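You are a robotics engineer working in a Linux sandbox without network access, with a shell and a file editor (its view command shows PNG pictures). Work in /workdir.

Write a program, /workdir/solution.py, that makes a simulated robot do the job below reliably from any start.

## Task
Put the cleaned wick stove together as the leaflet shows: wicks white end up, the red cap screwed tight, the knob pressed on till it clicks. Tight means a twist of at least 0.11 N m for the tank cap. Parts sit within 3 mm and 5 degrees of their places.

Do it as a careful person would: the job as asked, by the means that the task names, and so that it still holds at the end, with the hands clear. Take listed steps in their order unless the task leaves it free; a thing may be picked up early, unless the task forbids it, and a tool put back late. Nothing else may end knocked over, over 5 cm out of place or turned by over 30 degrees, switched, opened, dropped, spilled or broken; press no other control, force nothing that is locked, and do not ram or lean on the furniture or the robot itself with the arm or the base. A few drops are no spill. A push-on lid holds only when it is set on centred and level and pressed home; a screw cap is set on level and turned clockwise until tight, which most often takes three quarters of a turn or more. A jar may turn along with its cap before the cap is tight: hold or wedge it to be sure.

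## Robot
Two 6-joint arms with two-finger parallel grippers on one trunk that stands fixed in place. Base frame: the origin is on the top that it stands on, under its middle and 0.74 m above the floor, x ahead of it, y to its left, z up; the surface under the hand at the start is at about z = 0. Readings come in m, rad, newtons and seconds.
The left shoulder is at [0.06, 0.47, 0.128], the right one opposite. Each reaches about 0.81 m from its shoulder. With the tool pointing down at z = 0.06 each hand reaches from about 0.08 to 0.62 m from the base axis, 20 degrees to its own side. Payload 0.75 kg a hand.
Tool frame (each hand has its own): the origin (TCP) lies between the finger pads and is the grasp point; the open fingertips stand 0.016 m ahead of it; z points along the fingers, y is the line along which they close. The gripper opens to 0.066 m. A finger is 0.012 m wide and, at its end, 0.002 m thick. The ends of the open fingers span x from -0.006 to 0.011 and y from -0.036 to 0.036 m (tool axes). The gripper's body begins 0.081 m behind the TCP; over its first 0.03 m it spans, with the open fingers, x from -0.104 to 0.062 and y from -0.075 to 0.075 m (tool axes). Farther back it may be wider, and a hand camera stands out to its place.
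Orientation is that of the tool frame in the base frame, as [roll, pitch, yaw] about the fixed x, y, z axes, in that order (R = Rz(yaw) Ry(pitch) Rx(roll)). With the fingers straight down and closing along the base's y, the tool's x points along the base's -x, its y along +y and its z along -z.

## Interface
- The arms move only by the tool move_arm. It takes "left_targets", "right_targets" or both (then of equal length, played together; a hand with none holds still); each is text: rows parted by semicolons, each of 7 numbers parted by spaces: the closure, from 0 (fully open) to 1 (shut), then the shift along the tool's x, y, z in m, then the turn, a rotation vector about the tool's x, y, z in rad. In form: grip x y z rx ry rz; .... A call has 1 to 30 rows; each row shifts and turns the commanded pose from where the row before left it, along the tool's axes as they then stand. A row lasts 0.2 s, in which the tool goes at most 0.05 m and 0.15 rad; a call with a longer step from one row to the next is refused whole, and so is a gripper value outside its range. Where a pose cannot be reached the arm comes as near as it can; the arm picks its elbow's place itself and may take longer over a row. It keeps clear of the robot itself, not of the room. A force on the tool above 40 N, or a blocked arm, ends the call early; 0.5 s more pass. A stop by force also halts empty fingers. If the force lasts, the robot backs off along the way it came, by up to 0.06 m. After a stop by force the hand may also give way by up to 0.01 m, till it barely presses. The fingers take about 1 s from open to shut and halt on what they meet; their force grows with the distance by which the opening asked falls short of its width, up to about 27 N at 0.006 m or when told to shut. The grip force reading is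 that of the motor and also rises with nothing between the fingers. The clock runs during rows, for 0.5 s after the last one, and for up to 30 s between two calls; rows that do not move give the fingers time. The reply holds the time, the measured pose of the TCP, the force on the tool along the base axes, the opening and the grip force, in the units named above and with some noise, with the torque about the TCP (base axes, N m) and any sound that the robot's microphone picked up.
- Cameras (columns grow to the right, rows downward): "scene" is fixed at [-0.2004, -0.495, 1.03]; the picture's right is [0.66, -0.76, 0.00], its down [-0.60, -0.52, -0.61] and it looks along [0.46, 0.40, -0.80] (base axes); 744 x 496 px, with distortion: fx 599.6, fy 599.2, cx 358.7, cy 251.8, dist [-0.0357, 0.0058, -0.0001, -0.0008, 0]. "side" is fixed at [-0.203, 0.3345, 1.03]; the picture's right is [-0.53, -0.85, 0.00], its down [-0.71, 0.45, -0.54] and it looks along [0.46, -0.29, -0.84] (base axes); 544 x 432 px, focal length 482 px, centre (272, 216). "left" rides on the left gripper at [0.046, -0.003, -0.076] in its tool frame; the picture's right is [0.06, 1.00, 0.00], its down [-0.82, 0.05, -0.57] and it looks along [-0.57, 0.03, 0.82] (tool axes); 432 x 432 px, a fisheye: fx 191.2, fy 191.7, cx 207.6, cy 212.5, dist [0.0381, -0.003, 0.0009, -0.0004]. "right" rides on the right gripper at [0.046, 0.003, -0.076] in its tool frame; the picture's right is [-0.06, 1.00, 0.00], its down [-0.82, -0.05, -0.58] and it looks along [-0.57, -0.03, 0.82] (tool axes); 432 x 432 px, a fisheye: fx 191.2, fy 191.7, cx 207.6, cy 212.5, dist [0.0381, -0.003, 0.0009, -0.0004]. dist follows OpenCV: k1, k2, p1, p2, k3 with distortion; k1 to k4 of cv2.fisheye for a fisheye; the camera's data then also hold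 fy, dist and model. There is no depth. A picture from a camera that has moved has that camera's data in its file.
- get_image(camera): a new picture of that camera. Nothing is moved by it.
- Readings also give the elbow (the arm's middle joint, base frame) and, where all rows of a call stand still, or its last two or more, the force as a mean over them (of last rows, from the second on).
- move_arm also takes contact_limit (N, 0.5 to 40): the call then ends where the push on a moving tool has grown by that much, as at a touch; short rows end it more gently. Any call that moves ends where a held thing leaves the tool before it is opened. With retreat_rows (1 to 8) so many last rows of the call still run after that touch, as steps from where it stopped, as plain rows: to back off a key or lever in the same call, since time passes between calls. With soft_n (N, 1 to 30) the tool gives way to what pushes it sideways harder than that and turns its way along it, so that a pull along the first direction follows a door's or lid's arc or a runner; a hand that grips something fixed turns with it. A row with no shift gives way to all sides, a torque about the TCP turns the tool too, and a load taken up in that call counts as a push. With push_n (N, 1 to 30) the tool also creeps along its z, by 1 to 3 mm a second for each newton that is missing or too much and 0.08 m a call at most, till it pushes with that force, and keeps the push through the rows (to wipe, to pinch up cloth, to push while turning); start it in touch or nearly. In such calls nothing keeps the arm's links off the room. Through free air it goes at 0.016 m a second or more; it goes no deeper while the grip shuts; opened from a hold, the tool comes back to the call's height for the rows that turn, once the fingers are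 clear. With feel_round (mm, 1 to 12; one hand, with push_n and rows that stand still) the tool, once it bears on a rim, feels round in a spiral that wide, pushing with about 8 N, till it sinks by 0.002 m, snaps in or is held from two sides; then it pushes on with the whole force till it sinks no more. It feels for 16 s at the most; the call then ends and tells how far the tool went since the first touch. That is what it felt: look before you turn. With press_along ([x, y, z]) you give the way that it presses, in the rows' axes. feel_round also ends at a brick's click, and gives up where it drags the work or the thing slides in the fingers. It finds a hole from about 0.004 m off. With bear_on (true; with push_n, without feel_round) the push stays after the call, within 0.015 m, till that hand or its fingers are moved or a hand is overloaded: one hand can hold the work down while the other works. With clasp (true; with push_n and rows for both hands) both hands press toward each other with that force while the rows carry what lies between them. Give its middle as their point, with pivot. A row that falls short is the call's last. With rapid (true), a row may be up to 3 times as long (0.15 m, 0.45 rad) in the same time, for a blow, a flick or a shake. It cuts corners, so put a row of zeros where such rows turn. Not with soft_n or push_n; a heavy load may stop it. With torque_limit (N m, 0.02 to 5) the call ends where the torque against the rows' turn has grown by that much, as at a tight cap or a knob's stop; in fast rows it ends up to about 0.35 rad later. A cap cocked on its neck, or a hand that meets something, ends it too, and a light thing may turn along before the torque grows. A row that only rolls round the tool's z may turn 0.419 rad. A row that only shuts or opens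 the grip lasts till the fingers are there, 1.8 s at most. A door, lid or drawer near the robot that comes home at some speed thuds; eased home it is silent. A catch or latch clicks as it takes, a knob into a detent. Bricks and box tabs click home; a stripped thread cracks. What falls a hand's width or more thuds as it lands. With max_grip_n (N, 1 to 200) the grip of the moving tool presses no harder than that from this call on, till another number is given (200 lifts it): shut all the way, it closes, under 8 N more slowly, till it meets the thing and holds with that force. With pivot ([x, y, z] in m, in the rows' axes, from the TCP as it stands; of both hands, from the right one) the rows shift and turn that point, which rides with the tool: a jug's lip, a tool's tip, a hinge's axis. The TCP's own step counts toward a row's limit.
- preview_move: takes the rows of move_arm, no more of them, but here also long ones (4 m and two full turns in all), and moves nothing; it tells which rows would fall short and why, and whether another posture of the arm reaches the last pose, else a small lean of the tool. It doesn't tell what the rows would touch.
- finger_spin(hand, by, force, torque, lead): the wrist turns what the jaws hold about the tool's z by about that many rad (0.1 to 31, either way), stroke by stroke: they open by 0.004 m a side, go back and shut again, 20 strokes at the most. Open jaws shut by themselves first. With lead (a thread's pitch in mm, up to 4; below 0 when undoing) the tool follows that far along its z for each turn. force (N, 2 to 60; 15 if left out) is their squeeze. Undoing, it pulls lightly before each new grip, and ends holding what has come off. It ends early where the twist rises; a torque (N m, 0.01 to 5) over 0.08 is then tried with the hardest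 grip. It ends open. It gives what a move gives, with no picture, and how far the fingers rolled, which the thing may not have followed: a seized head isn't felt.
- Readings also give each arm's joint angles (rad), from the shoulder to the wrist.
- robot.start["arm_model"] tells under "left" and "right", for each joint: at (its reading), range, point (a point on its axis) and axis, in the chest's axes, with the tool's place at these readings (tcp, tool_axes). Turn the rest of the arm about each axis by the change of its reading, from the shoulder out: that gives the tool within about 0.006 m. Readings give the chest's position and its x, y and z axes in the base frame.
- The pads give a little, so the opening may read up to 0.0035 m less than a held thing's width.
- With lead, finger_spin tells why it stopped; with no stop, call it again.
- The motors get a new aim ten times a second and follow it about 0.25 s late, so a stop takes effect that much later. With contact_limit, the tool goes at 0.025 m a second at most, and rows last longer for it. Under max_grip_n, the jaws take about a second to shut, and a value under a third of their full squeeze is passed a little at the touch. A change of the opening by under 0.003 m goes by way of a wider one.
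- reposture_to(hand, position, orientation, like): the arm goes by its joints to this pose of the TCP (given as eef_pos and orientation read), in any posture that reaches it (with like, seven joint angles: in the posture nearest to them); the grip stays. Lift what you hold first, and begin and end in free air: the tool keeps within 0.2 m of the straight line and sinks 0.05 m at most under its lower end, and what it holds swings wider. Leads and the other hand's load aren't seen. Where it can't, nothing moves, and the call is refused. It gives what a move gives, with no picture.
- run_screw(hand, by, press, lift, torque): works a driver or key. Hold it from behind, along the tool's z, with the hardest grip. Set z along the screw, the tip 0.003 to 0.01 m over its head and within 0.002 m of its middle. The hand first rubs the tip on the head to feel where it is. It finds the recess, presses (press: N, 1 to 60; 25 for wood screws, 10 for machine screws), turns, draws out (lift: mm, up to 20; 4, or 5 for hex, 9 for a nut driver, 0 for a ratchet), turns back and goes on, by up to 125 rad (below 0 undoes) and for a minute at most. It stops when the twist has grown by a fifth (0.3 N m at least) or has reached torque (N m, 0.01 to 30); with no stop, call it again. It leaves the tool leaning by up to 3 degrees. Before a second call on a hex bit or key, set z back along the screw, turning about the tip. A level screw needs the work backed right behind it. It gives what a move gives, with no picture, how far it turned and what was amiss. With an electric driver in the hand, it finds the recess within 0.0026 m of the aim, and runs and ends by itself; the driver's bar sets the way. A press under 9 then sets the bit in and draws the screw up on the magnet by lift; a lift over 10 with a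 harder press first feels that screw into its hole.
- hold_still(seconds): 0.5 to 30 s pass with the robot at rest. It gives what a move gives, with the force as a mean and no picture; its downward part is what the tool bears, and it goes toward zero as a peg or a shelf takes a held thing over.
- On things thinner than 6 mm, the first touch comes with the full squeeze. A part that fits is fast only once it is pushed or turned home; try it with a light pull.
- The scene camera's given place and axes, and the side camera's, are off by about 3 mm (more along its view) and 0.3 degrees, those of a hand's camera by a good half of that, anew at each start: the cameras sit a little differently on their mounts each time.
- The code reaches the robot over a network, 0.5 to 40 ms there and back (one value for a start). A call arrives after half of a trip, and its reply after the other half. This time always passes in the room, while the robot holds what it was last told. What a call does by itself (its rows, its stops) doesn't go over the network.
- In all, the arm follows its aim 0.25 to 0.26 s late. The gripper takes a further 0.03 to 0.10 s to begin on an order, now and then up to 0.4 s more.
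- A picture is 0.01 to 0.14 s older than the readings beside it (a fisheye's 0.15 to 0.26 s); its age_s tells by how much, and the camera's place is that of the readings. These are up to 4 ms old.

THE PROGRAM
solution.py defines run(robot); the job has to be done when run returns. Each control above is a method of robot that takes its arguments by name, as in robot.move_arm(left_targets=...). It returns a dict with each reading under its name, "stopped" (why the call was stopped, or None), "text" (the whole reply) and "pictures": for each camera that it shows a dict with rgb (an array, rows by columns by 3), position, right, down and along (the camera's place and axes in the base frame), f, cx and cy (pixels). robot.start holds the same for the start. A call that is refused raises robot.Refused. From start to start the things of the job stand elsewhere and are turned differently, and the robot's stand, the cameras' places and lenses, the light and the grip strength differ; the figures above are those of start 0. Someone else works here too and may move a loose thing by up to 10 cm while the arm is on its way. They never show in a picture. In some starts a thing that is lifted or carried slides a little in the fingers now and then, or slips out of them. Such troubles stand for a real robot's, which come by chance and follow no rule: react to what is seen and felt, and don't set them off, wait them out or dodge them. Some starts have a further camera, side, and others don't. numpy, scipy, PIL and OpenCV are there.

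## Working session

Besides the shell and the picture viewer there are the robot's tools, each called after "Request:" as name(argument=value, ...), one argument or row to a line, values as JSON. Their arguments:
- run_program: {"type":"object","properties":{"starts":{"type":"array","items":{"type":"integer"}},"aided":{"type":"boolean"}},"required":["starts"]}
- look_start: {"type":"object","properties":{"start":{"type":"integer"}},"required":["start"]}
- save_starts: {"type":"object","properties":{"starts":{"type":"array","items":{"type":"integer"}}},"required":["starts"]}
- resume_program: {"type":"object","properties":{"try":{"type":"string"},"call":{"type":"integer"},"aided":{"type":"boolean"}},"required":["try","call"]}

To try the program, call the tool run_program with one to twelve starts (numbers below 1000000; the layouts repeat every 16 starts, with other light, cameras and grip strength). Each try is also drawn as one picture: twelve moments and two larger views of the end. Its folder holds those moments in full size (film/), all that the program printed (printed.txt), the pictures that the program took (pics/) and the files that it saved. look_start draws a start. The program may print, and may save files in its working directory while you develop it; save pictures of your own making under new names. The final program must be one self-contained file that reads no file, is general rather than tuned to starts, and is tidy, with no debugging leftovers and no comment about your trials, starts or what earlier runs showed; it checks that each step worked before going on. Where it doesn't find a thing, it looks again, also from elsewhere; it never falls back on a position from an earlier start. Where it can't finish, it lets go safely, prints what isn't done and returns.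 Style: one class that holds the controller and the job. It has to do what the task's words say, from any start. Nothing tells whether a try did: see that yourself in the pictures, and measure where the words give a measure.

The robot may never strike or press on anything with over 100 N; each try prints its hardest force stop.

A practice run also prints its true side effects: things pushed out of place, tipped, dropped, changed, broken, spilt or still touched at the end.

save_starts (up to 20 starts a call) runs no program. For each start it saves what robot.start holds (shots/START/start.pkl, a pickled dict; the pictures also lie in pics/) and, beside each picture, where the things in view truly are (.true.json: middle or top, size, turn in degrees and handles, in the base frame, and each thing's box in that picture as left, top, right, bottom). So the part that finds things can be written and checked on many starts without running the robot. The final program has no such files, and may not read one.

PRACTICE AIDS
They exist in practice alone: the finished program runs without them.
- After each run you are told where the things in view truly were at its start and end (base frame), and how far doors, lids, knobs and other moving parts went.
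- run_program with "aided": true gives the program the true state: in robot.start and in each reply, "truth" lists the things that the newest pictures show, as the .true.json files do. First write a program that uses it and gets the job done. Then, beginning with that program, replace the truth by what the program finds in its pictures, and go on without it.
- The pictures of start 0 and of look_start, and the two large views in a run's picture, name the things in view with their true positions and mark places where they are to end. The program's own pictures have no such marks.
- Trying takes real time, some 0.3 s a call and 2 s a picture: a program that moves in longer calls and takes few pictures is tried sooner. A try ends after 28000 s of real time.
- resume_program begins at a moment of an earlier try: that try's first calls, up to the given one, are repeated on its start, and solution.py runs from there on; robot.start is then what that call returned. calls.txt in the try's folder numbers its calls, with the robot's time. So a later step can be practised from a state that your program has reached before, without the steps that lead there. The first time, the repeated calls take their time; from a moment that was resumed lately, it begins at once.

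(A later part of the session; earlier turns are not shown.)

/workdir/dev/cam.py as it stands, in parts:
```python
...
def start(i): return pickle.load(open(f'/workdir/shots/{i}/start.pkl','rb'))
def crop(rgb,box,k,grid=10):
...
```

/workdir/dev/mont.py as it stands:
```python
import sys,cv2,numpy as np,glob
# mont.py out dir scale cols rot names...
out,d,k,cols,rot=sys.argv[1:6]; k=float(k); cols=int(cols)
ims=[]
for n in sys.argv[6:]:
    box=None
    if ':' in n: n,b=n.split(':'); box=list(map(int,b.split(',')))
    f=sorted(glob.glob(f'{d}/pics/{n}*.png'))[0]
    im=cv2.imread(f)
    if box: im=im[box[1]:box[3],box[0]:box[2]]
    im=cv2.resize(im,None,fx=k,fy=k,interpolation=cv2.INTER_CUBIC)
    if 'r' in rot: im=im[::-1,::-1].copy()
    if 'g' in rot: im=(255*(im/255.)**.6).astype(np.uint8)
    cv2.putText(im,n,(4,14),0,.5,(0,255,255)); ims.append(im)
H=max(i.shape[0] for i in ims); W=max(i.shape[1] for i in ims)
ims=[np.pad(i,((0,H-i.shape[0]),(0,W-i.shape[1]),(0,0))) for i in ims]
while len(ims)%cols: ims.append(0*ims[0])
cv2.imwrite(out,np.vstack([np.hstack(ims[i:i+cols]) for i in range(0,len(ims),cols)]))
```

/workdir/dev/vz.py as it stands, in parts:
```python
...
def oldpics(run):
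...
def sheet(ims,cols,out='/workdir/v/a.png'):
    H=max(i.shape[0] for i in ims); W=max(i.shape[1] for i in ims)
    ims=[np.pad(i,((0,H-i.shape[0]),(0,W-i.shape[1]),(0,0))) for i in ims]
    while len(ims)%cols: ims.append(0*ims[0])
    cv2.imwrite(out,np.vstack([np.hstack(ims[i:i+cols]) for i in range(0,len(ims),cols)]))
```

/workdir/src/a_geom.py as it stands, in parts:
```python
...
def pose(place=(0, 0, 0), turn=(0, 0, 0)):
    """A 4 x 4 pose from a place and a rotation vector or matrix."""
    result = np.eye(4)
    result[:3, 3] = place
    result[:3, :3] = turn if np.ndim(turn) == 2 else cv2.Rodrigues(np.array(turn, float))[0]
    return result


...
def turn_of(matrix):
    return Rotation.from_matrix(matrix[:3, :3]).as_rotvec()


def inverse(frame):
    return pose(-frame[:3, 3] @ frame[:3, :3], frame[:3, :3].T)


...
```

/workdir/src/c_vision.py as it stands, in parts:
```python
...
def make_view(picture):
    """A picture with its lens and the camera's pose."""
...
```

```bash
cd /workdir && cat dev/arm2.py; cat dev/ba2.py; cat solution.py | tail -60
```

```text
from vz import *
import exp_base as E
O=pickle.load(open('tankobs.pkl','rb')); T=upright(.335,-.075,0)
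np.set_printoptions(precision=1,floatmode='fixed',formatter={'float':lambda v:f'{v:5.1f}'})
def design(o):
    h=o['hand']; p,R,J,P,A=E.fk(h,o['q'],True)
    masses=[(1,.8,(P[1]+P[2])/2),(2,.7,(P[2]+P[3])/2),(5,.8,P[4]+R@[-.012,0,.08])]
    tau=np.array([sum(A[j]@np.cross(c-P[j],[0,0,-9.81*m]) for k,m,c in masses if k>=j) for j in range(6)])
    W=np.r_[o['last'][h+'_wrist_force'],o['last'][h+'_wrist_torque']]
    ext=J.T@W
    cam=np.block([[R,np.zeros((3,3))],[np.zeros((3,3)),R]]); cam=lever(p-o['read'][:3,3])@cam
    return np.c_[J,J*tau,cam,lever(p-E.SH[h]),J*ext]
for name,sg in (('offs+cam',[3*DEG]*6+[1e-9]*6+[.002]*3+[.003]*3+[1e-9]*12),('+sag',[3*DEG]*6+[.01,.01,.01,.05,.05,.05]+[.002]*3+[.003]*3+[1e-9]*12),('+base',[3*DEG]*6+[.01,.01,.01,.05,.05,.05]+[.002]*3+[.003]*3+[.005]*6+[1e-9]*6),('+ext',[3*DEG]*6+[.01,.01,.01,.05,.05,.05]+[.002]*3+[.003]*3+[1e-9]*6+[.01]*6)):
  sg=np.array(sg); allr=[]; chi=[]
  for s in range(8):
    for h in('left','right'):
        H=np.diag(1/sg**2); g=np.zeros(len(sg)); rows=[]
        for o in O:
            if o['start']!=s or o['hand']!=h: continue
            tool=T@inverse(o['rel'])@inverse(o['read'])@o['tool']; d=twist_between(o['tool'],tool)
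            L=lever(o['tool'][:3,3]-T[:3,3]); C=L@np.linalg.inv(o['info'])@L.T; W=np.linalg.inv(C+spread(.0003,.0003,.002,.002)); D=design(o)
            H+=D.T@W@D; g+=D.T@W@d; rows.append((D,d,o,C,W))
        x=np.linalg.solve(H,g)
        for D,d,o,C,W in rows:
            r=d-D@x; chi.append(r@W@r)
            if o['count']>450: allr.append(r); cc=np.sqrt(np.diag(C))
        if name=='+sag': print(s,h[0],x[:6]/DEG,x[7:11]*1e3,x[12:15]/MM,x[15:18]*1e3)
        if name=='+ext' and s<3: print(s,h[0],x[-6:]*1e3)
  print(name,'rms',np.std(allr,0)*1e3,'chi',np.mean(chi),np.max(chi),cc*1e3)
from ba import *
import time
S=tank(**TP); obs=[]; T=upright(.335,-.075,0); t0=time.time()
for i in range(8):
    P=oldpics(f'005_start{i}'); corr={}; line=''
    for k,v in P.items():
        if v.tag!='tank': continue
        rough_mask(v); v.read=v.pose.copy(); h=v.name
        first=h not in corr
        fk=lambda q:pose(*exp_base.fk(h,q)); v.pose=fk(v.q+corr.get(h,0))@inverse(fk(v.q))@v.read
        Lv=lever(T[:3,3]-v.tool[:3,3]); f=None; G=T
        for a in ([.04,.02,.01] if first else [.015,.006]):
            C=Lv@spread(.004,.004,a,a)@Lv.T
            f=fit_shape(v,S,G,C)
            if f is None: break
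            G=f.pose
        if f is None: line+=' -'; continue
        line+=f' {h[0]}{f.support:.2f}'
        if f.support>.45:
            v.pose=T@inverse(f.pose)@v.pose
            if f.count>400: J=exp_base.fk(h,v.q,True)[2]*np.array([5,5,5,1,1,1])[:,None]; corr[h]=np.linalg.solve(J.T@J+.02*np.eye(6),J.T@(twist_between(v.tool,v.pose@inverse(v.read)@v.tool)*[5,5,5,1,1,1]))
            obs.append(SimpleNamespace(view=v,guess=T,pose=T,cov=C,start=i,key=k,count=f.count))
    print(i,line,f'grain {v.grain:.1f}',time.time()-t0)
par=adjust(tank,dict(TP),[o for o in obs if o.count>400][::2],fixed=['rp','zc','zp','zs'],iters=6)
S=tank(**par); out=[]
for o in obs:
    v=o.view; f=fit_shape(v,S,o.pose,spread(.001,.001,.01,.01))
    out.append(dict(start=o.start,key=o.key,hand=v.name,read=v.read,tool=v.tool,q=v.q,rel=inverse(v.pose)@f.pose,info=f.information,support=f.support,count=f.count,last=v.last))
pickle.dump(out,open('tankobs.pkl','wb'))
    def show(s,h,tag=''):
        p,R=s.cmd[h]; m,M=s.meas(h)
        print(f"{tag} t={s.last['time']} {h} cmd",np.round(p,4),'err',np.round((m-p)*1e3,1),'rot',np.round(np.degrees(Rot.from_matrix(M@R.T).as_rotvec()),1),'F',s.last[h+'_wrist_force'],'T',s.last[h+'_wrist_torque'],'w',s.last[h+'_gripper_width'],s.last[h+'_gripper_force'],s.last['stopped'],list(s.last.get('pictures',{})))
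    def pic(s,c,tag='pic'):
        r=s.r.get_image(camera=c); s.rec(tag,r,cam=c,last={k:v for k,v in s.last.items() if k!='pictures'}); return r
    def save(s):
        pickle.dump(s.log,open('log.pkl','wb'))
SH={'left':np.array([.06,.47,.1281]),'right':np.array([.06,-.47,.1281])}
SG={'left':-1,'right':1}
UX,UZ,FA,TL=.05955,.3,.3,.1997
def q6(h,q7):
    q=np.array([q7[0],q7[1],q7[3],q7[4],q7[5],q7[6]],float); q[[0,3,5]]*=SG[h]; return q
def fk(h,q,full=False):
    p=SH[h].copy(); P=[];A=[]
    R=Rz(q[0]); P.append(p);A.append(R[:,2]); P.append(p);A.append(R[:,1])
    R=R@Ry(q[1]); p=p+R@[UX,0,UZ]; P.append(p);A.append(R[:,1])
    R=R@Ry(q[2]); p=p+R@[0,0,FA]; P.append(p);A.append(R[:,2])
    R=R@Rz(q[3]); P.append(p);A.append(R[:,1])
    R=R@Ry(q[4]); P.append(p);A.append(R[:,2])
    R=R@Rz(q[5]); p=p+R@[0,0,TL]
    if full:
        P=np.array(P);A=np.array(A)
        return p,R,np.vstack([np.cross(A,p-P).T,A.T]),P,A
    return p,R
LIM=np.array([[-3.05,3.05],[-1.815,1.2217],[.25,3.1],[-3.05,3.05],[-1.83,2.199],[-3.05,3.05]])
def ik(h,p,R):
    w=np.array(p)-TL*R[:,2]-SH[h]; q0=np.arctan2(w[1],w[0]); r=np.hypot(w[0],w[1]); d=np.linalg.norm(w)
    U=np.hypot(UX,UZ); a=np.arctan2(UX,UZ); c=(d*d-U*U-FA*FA)/(2*U*FA)
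    if abs(c)>1: return None
    b=np.arccos(c); q1=np.arctan2(r,w[2])-np.arctan2(FA*np.sin(b),U+FA*np.cos(b))-a; q2=b+a
    M=(Rz(q0)@Ry(q1+q2)).T@R
    q3=np.arctan2(M[1,2],M[0,2]); q4=np.arccos(np.clip(M[2,2],-1,1)); q5=np.arctan2(M[2,1],-M[2,0])
    return np.array([q0,q1,q2,q3,q4,q5])
def ok(h,p,R):
    q=ik(h,p,R); return q is not None and (q>LIM[:,0]).all() and (q<LIM[:,1]).all()
def run(robot):
    x=X(robot)
    for h in x.cmd: x.cmd[h]=(x.cmd[h][0],DOWN)
    def view(h,p,yaw,tilt,tag,g=None):
        R=Rz(np.radians(yaw))@Ry(-np.radians(tilt))@DOWN
        if not ok(h,p,R): print('NO',p,yaw,tilt); return
        x.go(h,p,R,still=2,g=g)
        if tag: x.pic(h,tag)
    x.show=lambda *a:None
    def steps(h,tag):
        q=ik(h,*x.cmd[h]); u=np.array([1.5,3,-3,2,2,2])*1e-3
        for k in [12,0]+[-1]*12+[0]+[1]*12+[-12,12,-6,6,-6,3,3,3]:
            q=q+k*u; x.go(h,*fk(h,q),tag=tag)
    try:
        view('right',[.3,-.2,.28],55,0,None)
        view('right',[.335,-.075,.26],55,0,None)
        view('right',[.335,-.075,.19],55,0,None); steps('right','A')
        view('right',[.335,-.075,.26],55,0,None)
        view('right',[.27,-.46,.26],0,0,None)
        view('right',[.27,-.46,.12],0,0,None); steps('right','B')
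        view('left',[.32,.02,.28],-75,25,None)
        view('left',[.34,-.07,.25],-60,38,None); steps('left','C')
        view('left',[.26,.25,.25],-60,38,None)
        view('left',[.26,.25,.14],-60,38,None); steps('left','D')
    finally: x.save()
```

View /workdir/start0/pics/000_scene.png

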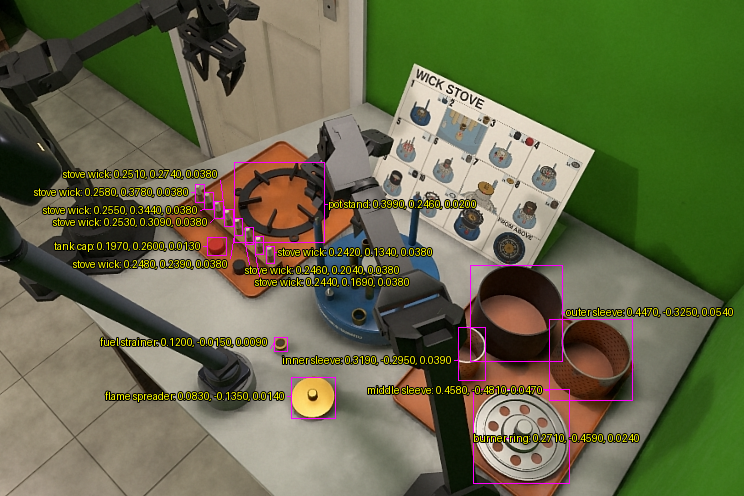

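```bash
cd /workdir && ls runs/004_start0/pics | grep png | tr '\n' ' '; echo; ls runs/003_start0/pics | grep png | tr '\n' ' '; echo; ls runs/005_start0/pics | grep png | tr '\n' ' '; ls shots/0 shots/0/pics; python3 -c "
import json
d=json.load(open('shots/0/pics/000_scene.true.json')) if True else None
print(json.dumps(d)[:3500])"
```

```text
000_left.png 000_right.png 000_scene.png 000_side.png 004_right.png 006_right.png 009_right.png 011_right.png 014_right.png 016_right.png 017_scene.png 018_side.png 021_right.png 024_right.png 026_right.png 028_right.png 030_right.png 034_right.png 036_right.png 039_right.png 041_right.png 043_right.png 046_right.png 048_right.png 050_right.png 054_right.png 058_right.png 062_left.png 064_left.png 066_left.png 069_left.png 072_left.png 075_left.png 077_left.png 079_left.png 082_left.png 
000_left.png 000_right.png 000_scene.png 000_side.png 004_right.png 006_right.png 009_right.png 011_right.png 014_right.png 017_right.png 020_left.png 022_left.png 025_left.png 028_left.png 030_left.png 033_left.png 034_scene.png 035_side.png 038_left.png 039_scene.png 040_side.png 042_left.png 044_left.png 
000_left.png 000_right.png 000_scene.png 000_side.png 003_right.png 006_right.png 008_right.png 012_right.png 016_right.png 018_right.png 020_right.png 023_right.png 025_right.png 027_right.png 030_right.png 032_right.png 035_right.png 037_right.png 041_left.png 043_left.png 045_left.png 048_left.png 050_left.png 052_left.png 055_left.png 057_left.png 059_left.png 062_left.png 063_scene.png 066_left.png 070_right.png 074_left.png 077_right.png 081_left.png 084_right.png 088_left.png 091_right.png 095_left.png 098_left.png 100_left.png 106_left.png shots/0:
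pics
start.pkl

shots/0/pics:
000_left.json
000_left.png
000_left.true.json
000_right.json
000_right.png
000_right.true.json
000_scene.json
000_scene.png
000_scene.true.json
000_side.json
000_side.png
000_side.true.json
{"time_s": 0.0, "things": [{"name": "fuel strainer", "centre": [0.12, -0.015, 0.009], "size": [0.026, 0.026, 0.018], "yaw": 96.0, "tilt": 0, "foot_top_z": [0.0, 0.018], "box": [274, 337, 287, 351]}, {"name": "burner ring", "centre": [0.271, -0.459, 0.024], "size": [0.164, 0.164, 0.04], "yaw": -90.0, "tilt": 0, "foot_top_z": [0.004, 0.044], "box": [473, 389, 569, 483]}, {"name": "stove wick", "centre": [0.258, 0.378, 0.038], "size": [0.011, 0.011, 0.068], "yaw": -94.0, "tilt": 0, "foot_top_z": [0.004, 0.072], "box": [195, 184, 204, 202]}, {"name": "stove wick", "centre": [0.255, 0.344, 0.038], "size": [0.011, 0.011, 0.068], "yaw": -94.0, "tilt": 0, "foot_top_z": [0.004, 0.072], "box": [204, 192, 213, 209]}, {"name": "stove wick", "centre": [0.253, 0.309, 0.038], "size": [0.011, 0.011, 0.068], "yaw": -94.0, "tilt": 0, "foot_top_z": [0.004, 0.072], "box": [214, 201, 223, 218]}, {"name": "stove wick", "centre": [0.251, 0.274, 0.038], "size": [0.011, 0.011, 0.068], "yaw": -94.0, "tilt": 0, "foot_top_z": [0.004, 0.072], "box": [224, 209, 233, 226]}, {"name": "stove wick", "centre": [0.248, 0.239, 0.038], "size": [0.011, 0.011, 0.068], "yaw": -94.0, "tilt": 0, "foot_top_z": [0.004, 0.072], "box": [234, 218, 242, 235]}, {"name": "stove wick", "centre": [0.246, 0.204, 0.038], "size": [0.011, 0.011, 0.068], "yaw": -94.0, "tilt": 0, "foot_top_z": [0.004, 0.072], "box": [245, 227, 253, 244]}, {"name": "stove wick", "centre": [0.244, 0.169, 0.038], "size": [0.011, 0.011, 0.068], "yaw": -94.0, "tilt": 0, "foot_top_z": [0.004, 0.072], "box": [255, 236, 263, 254]}, {"name":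 "stove wick", "centre": [0.242, 0.134, 0.038], "size": [0.011, 0.011, 0.068], "yaw": -94.0, "tilt": 0, "foot_top_z": [0.004, 0.072], "box": [266, 246, 274, 263]}, {"name": "inner sleeve", "centre": [0.319, -0.295, 0.039], "size": [0.075, 0.075, 0.07], "yaw": -90.0, "tilt": 0, "foot_top_z": [0.004, 0.074], "box": [458, 327, 485, 380]}, {"name": "middle sleeve", "centre": [0.458, -0.481, 0.047], "size": [0.123, 0.123, 0.085], "yaw": -90.0, "tilt": 0, "foot_top_z": [0.004, 0.089], "box": [549, 319, 632, 400]}, {"name": "outer sleeve", "centre": [0.447, -0.325, 0.054], "size": [0.155, 0.155, 0.1], "yaw": -90.0, "tilt": 0, "foot_top_z": [0.004, 0.104], "box": [470, 265, 562, 361]}, {"name": "flame spreader", "centre": [0.083, -0.135, 0.014], "size": [0.08, 0.08, 0.027], "yaw": -34.0, "tilt": 0, "foot_top_z": [0.0, 0.027], "box": [291, 377, 335, 418]}, {"name": "pot stand", "centre": [0.399, 0.246, 0.02], "size": [0.218, 0.228, 0.032], "yaw": -94.0, "tilt": 0, "foot_top_z": [0.004, 0.036], "box": [234, 162, 324, 242]}, {"name": "tank cap", "centre": [0.197, 0.26, 0.013], "size": [0.036, 0.036, 0.018], "yaw": -94.0, "tilt": 0, "foot_top_z": [0.004, 0.022], "box": [207, 237, 226, 255]}]}
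```

```bash
cd /workdir && python3 dev/mont.py v/a.png runs/004_start0 1 4 rg 034 036 039 041 043 046 048 050 054 058 062 064
```

```text
(no output)
```

View /workdir/v/a.png

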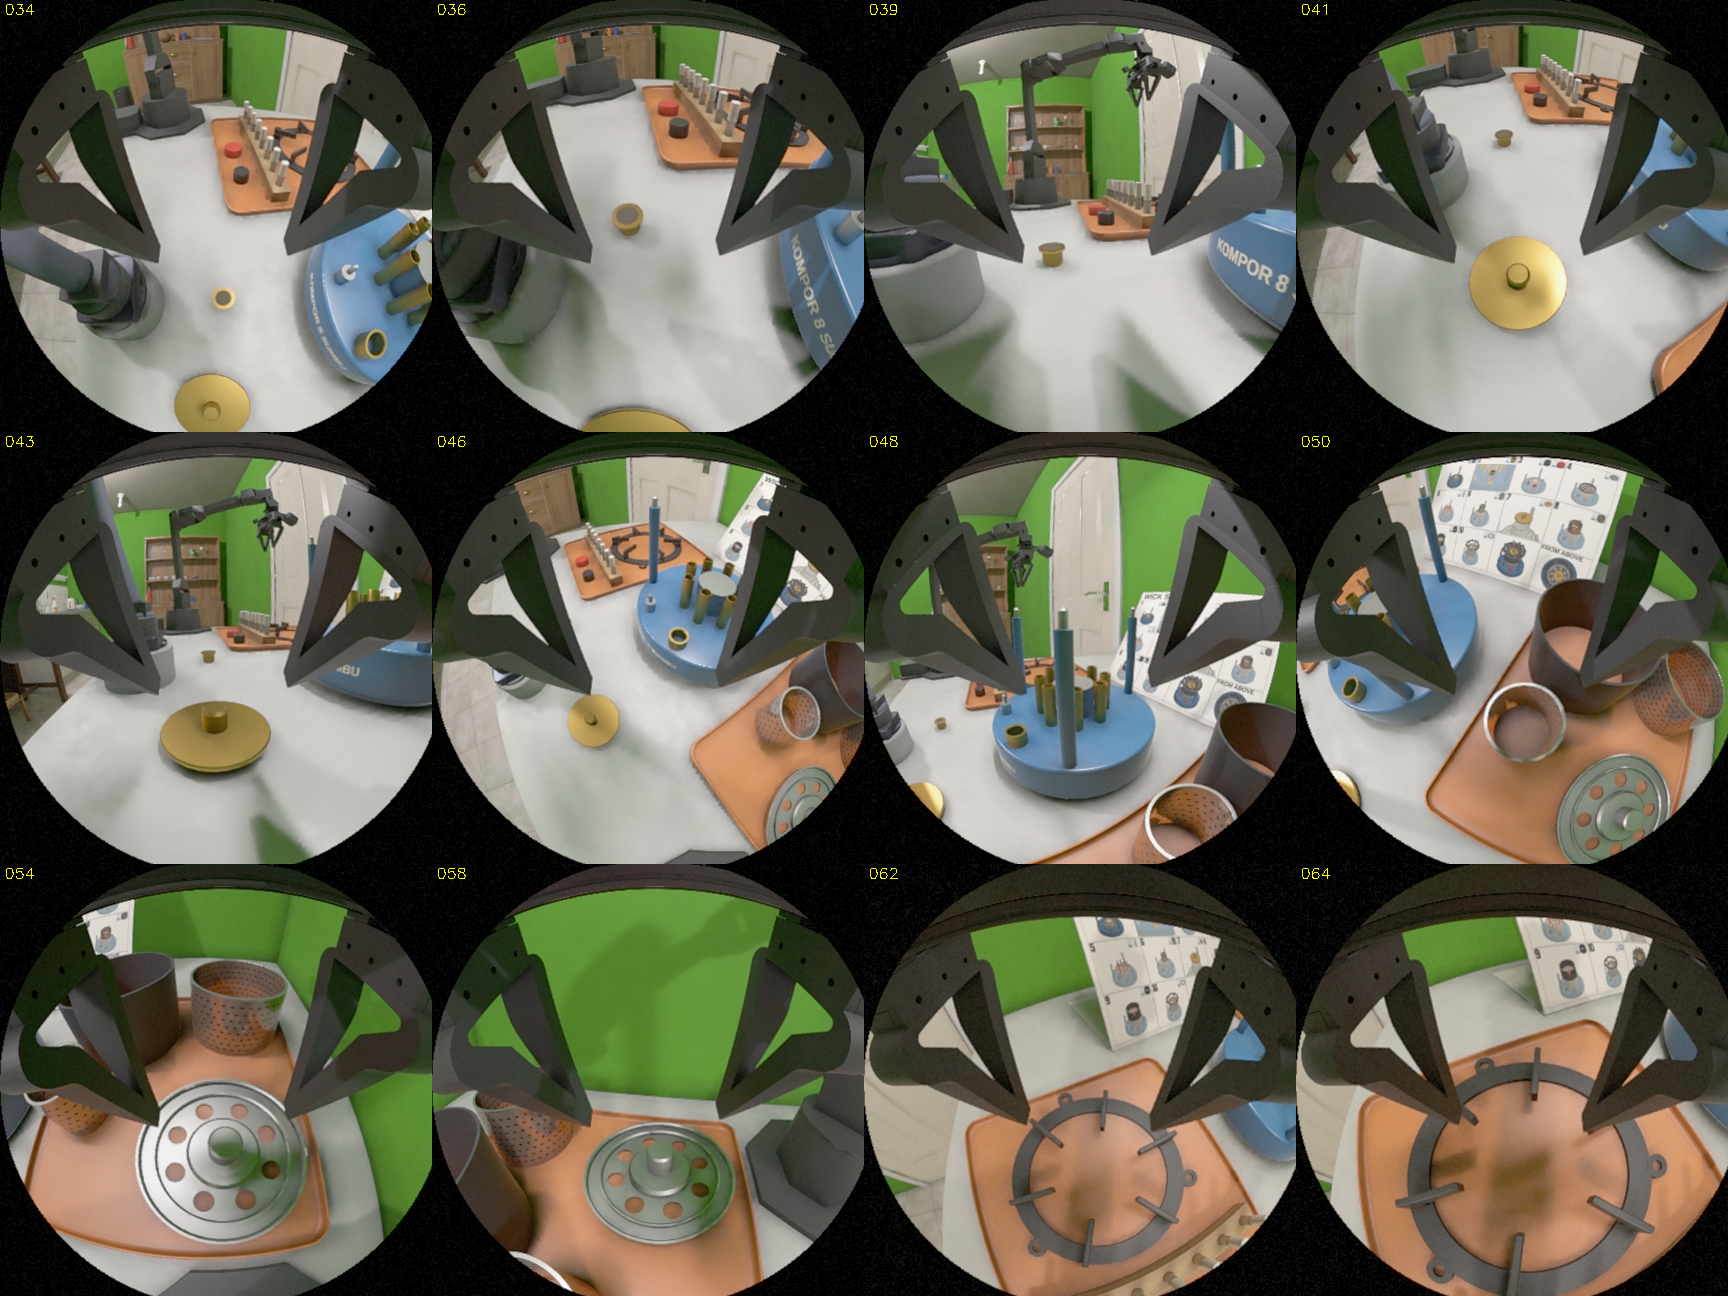

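```bash
cd /workdir && python3 dev/mont.py v/b.png runs/004_start0 1 4 rg 066 069 072 075 077 079 082 021 024 026 028 030
```

```text
(no output)
```

View /workdir/v/b.png

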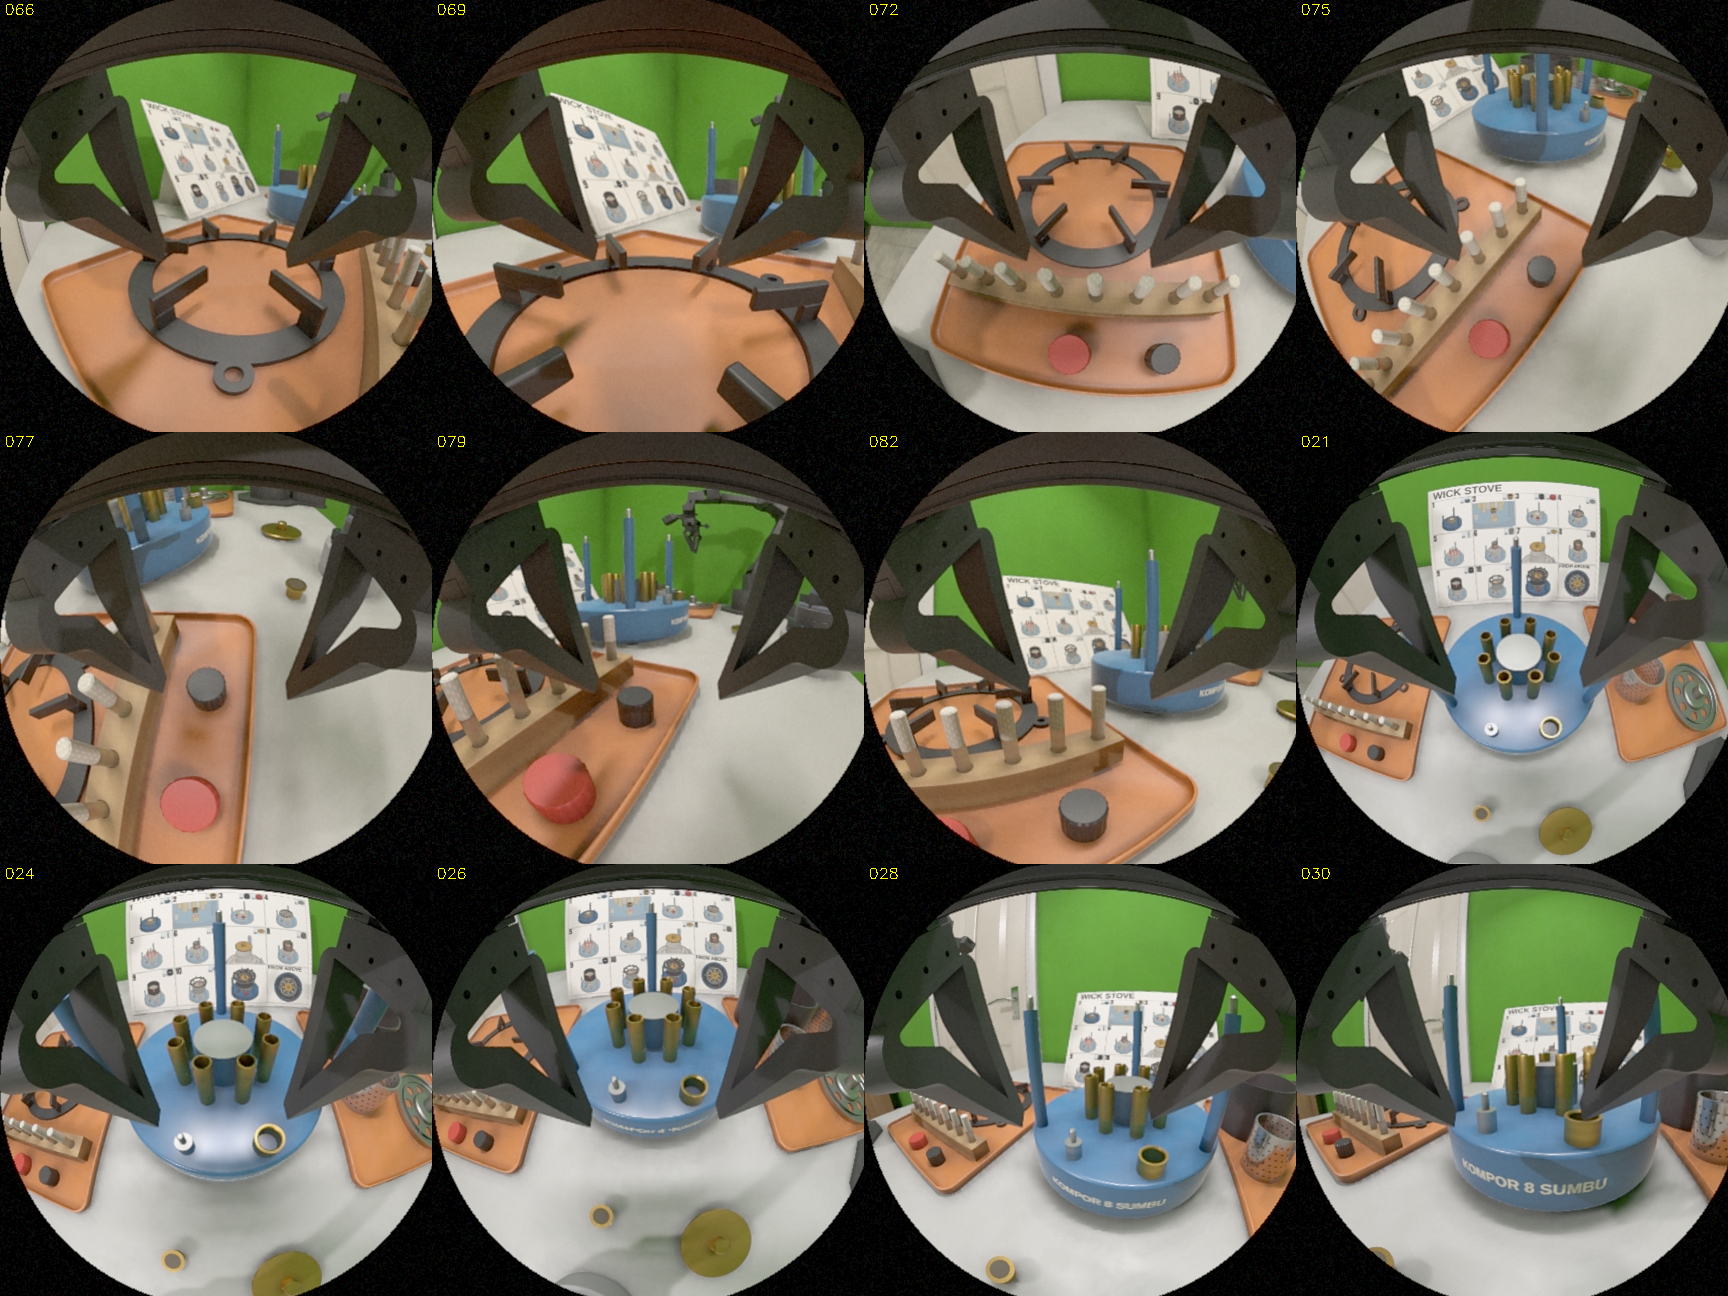

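```bash
cd /workdir/dev && cat > t.py <<'E'
from vz import *
ims=[]
for i in range(16):
    s=pickle.load(open(f'../shots/{i}/start.pkl','rb'))
    ims.append(cv2.resize(s['pictures']['scene']['rgb'][...,::-1].copy(),(480,320),interpolation=cv2.INTER_AREA))
    if i<5:
      for h in('left','right'):
        T=pose(s[h+'_eef_pos'],Rotation.from_euler('xyz',s[h+'_orientation']).as_matrix()); v=make_view(s['pictures'][h]); M=inverse(T)@v.pose
        print(i,h,M[:3,3]/MM,turn_of(M)/DEG, s['chest position'], s['arm_model'][h]['joints'][0]['point'] if 'joints' in s['arm_model'][h] else '')
print(s['arm_model']['left']); print({k:v for k,v in s['pictures']['left'].items() if k!='rgb'}); print([k for k in s])
sheet(ims,4)
E
python3 t.py
```

```text
0 left [ 45.83  -2.66 -76.97] [-28.09 -26.42  83.73] [-0.0001, -0.0, 0.1281] 
0 right [ 46.37   2.96 -76.44] [-26.89 -28.58  90.25] [-0.0001, -0.0, 0.1281] 
1 left [ 46.77  -2.17 -76.76] [-28.07 -26.28  83.7 ] [0.0, -0.0, 0.128] 
1 right [ 46.36   2.74 -76.36] [-26.82 -28.37  90.33] [0.0, -0.0, 0.128] 
2 left [ 45.95  -2.91 -77.03] [-28.09 -26.43  83.65] [-0.0001, 0.0001, 0.128] 
2 right [ 46.37   2.81 -76.13] [-26.9  -28.53  90.14] [-0.0001, 0.0001, 0.128] 
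3 left [ 46.47  -2.57 -76.75] [-28.24 -26.43  83.7 ] [-0.0001, 0.0001, 0.1279] 
3 right [ 46.62   2.8  -76.36] [-27.03 -28.56  90.27] [-0.0001, 0.0001, 0.1279] 
4 left [ 46.42  -2.24 -76.86] [-28.19 -26.46  83.57] [-0.0001, 0.0, 0.1281] 
4 right [ 46.26   2.75 -76.35] [-26.92 -28.6   90.18] [-0.0001, 0.0, 0.1281] 
{'at': [0.6428, -0.10699, 0.0, 1.32226, 0.00192, 1.94028, 0.64036], 'range': [[-3.05433, 3.05433], [-1.81514, 1.22173], [0.0, 0.0], [0.03491, 3.10669], [-3.05433, 3.05433], [-1.8326, 2.19911], [-3.05433, 3.05433]], 'point': [[0.06, 0.47, -0.048], [0.06, 0.47, 0.0], [0.06, 0.47, 0.0], [0.0818, 0.4537, 0.3047], [0.2318, 0.3413, 0.3743], [0.3069, 0.2851, 0.4091], [0.3056, 0.2859, 0.3044]], 'axis': [[0.0, 0.0, -1.0], [0.5994, 0.8005, 0.0], [0.0, 0.0, 0.0], [0.5994, 0.8005, 0.0], [-0.7504, 0.5619, -0.3481], [0.5999, 0.8001, -0.0018], [0.0123, -0.007, 0.9999]], 'slides': [False, False, False, False, False, False, False], 'tcp': [0.3045, 0.2865, 0.2094], 'tool_axes': [[-0.9999, 0.0022, 0.0115], [0.0022, 1.0, 0.0069], [-0.0115, 0.007, -0.9999]]}
{'position': array([0.26, 0.28, 0.41]), 'right': array([-0.06,  1.  ,  0.01]), 'down': array([0.82, 0.04, 0.57]), 'along': array([ 0.56,  0.04, -0.82]), 'f': 191.2, 'cx': 207.6, 'cy': 212.5, 'fy': 191.7, 'dist': array([ 0.04, -0.  ,  0.  , -0.  ]), 'model': 'fisheye', 'age_s': 0.232}
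['stopped', 'text', 'time', 'left_eef_pos', 'left_orientation', 'left_wrist_force', 'left_wrist_torque', 'left_gripper_width', 'left_gripper_force', 'left_joint angles', 'left_elbow', 'right_eef_pos', 'right_orientation', 'right_wrist_force', 'right_wrist_torque', 'right_gripper_width', 'right_gripper_force', 'right_joint angles', 'right_elbow', 'chest position', 'chest axes', 'pictures', 'arm_model']
```

View /workdir/v/a.png

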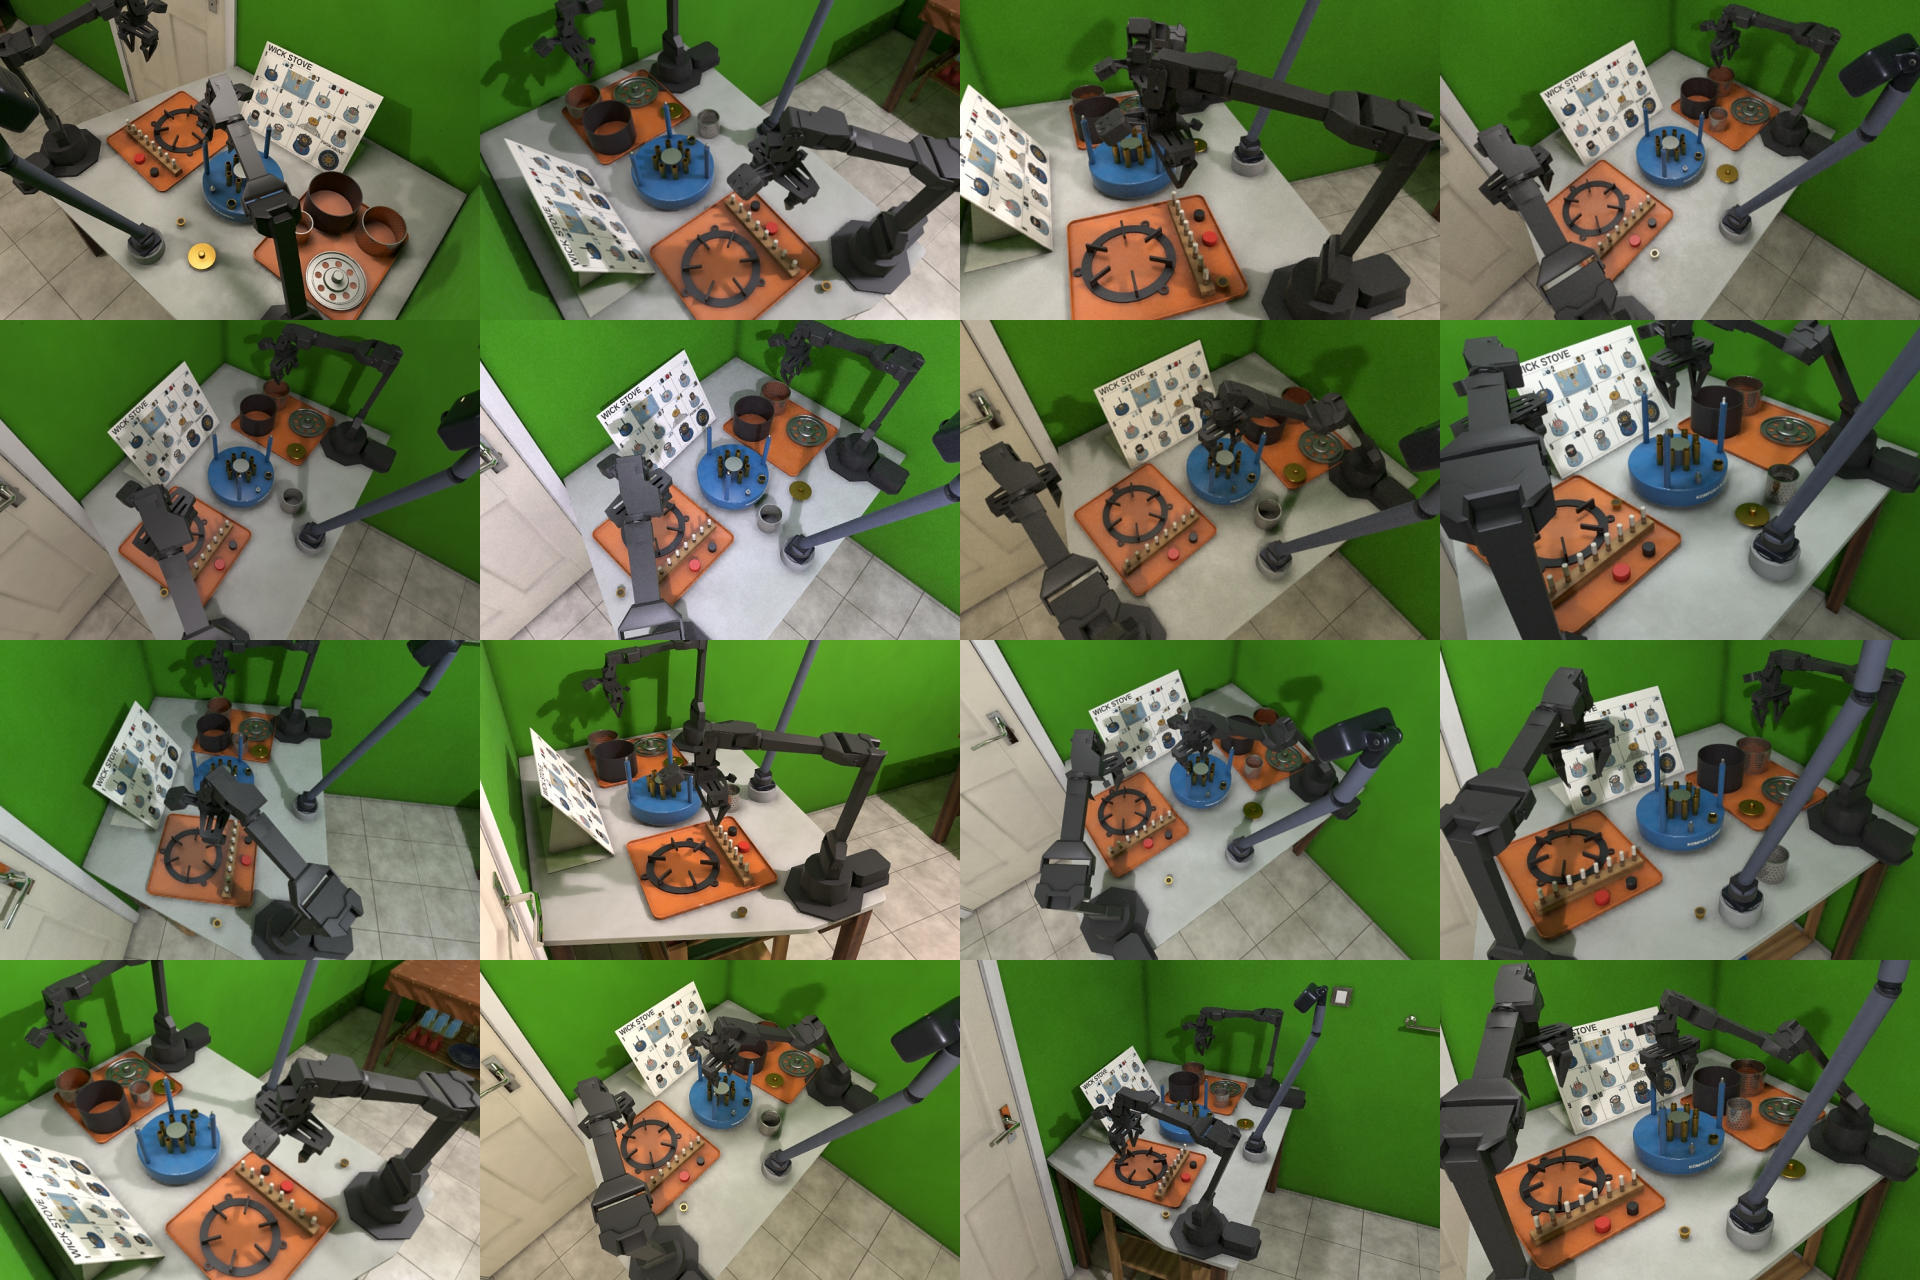

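```bash
cd /workdir/dev && cat > t.py <<'E'
from vz import *
from cam import crop
P=oldpics('005_start0')
ims=[]
for k in ['066','081']:
    v=P[k]; print(k,v.w)
    g=(255*(v.raw/255.)**.5).astype(np.uint8)
    ims.append(crop(g,(195,150,432,432),3.6,20))
sheet(ims,2)
E
python3 t.py; cat fing0.py
```

```text
066 0.066
081 0.02
from vz import *
from scipy.optimize import least_squares
P=oldpics('005_start0')
obs={'A':[(636,56),(942,37),(711,804),(866,793),(787,1554),(789,1554)],'B':[(648,117),(939,100),(719,869),(866,858)],'C':[(532,695),(1090,676),(634,1455),(991,1440)],
'D':[(105,228),(1500,160),(200,978),(1385,920),(330,1729),(1240,1684)],'E':[(295,236),(1280,186),(460,988),(1115,952),(660,1735),(895,1720)],
'hole':[(268,623),(1343,593),(421,1412),(1176,1393),(638,2192),(947,2181)],'tri':[(493,693),(1131,675),(601,1460),(1019,1447),(732,2222),(887,2216)],
'G':[(245,230),(1345,174),(340,978),(1250,935),(468,1725),(1112,1695)]}
V=[P[k] for k in('077','084','091')]
M=inverse(V[0].tool)@V[0].pose
def res(x):
    r=[]
    v=V[0]; v.pose=nudged(M,x[:6]); pts=x[6:].reshape(-1,3)
    for j,(n,o) in enumerate(obs.items()):
        for i,(X,Y) in enumerate(o):
            uv=np.array([(X+.5)/3.78-.5,(Y-756*(i//2)+.5)/3.78-.5+160]); s=(-1,1)[i%2]; w=[.0396,.0198,0][i//2]
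            f=lambda p:project(v,(p+[0,w/2,0])*[1,s,1])
            if n=='G':
                c=f(pts[0]+np.linspace(0.3,1.6,400)[:,None]*(pts[j]-pts[0])); k=min(length(c-uv).argmin(),398); t=unit(c[k+1]-c[k]); d=uv-c[k]; r.append(t[0]*d[1]-t[1]*d[0])
            else: r+=list(f(pts[j])-uv)
    return np.r_[r,x[:3]/.002,x[3:6]/.003,(pts[-1,2]+.03)/.001]
x0=np.r_[np.zeros(6),np.array([[5,0,16],[-5,0,16],[-15,3,-50],[20,25,-40],[20,5,-40],[10,5,-60],[-10,3,-50],[15,25,-30]]).ravel()*1e-3]
s=least_squares(res,x0,x_scale=1e-3,diff_step=1e-4)
print(s.x[:6]*1e3,np.std(s.fun)); 
for n,p in zip(obs,s.x[6:].reshape(-1,3)): print(n,p*1e3)
```

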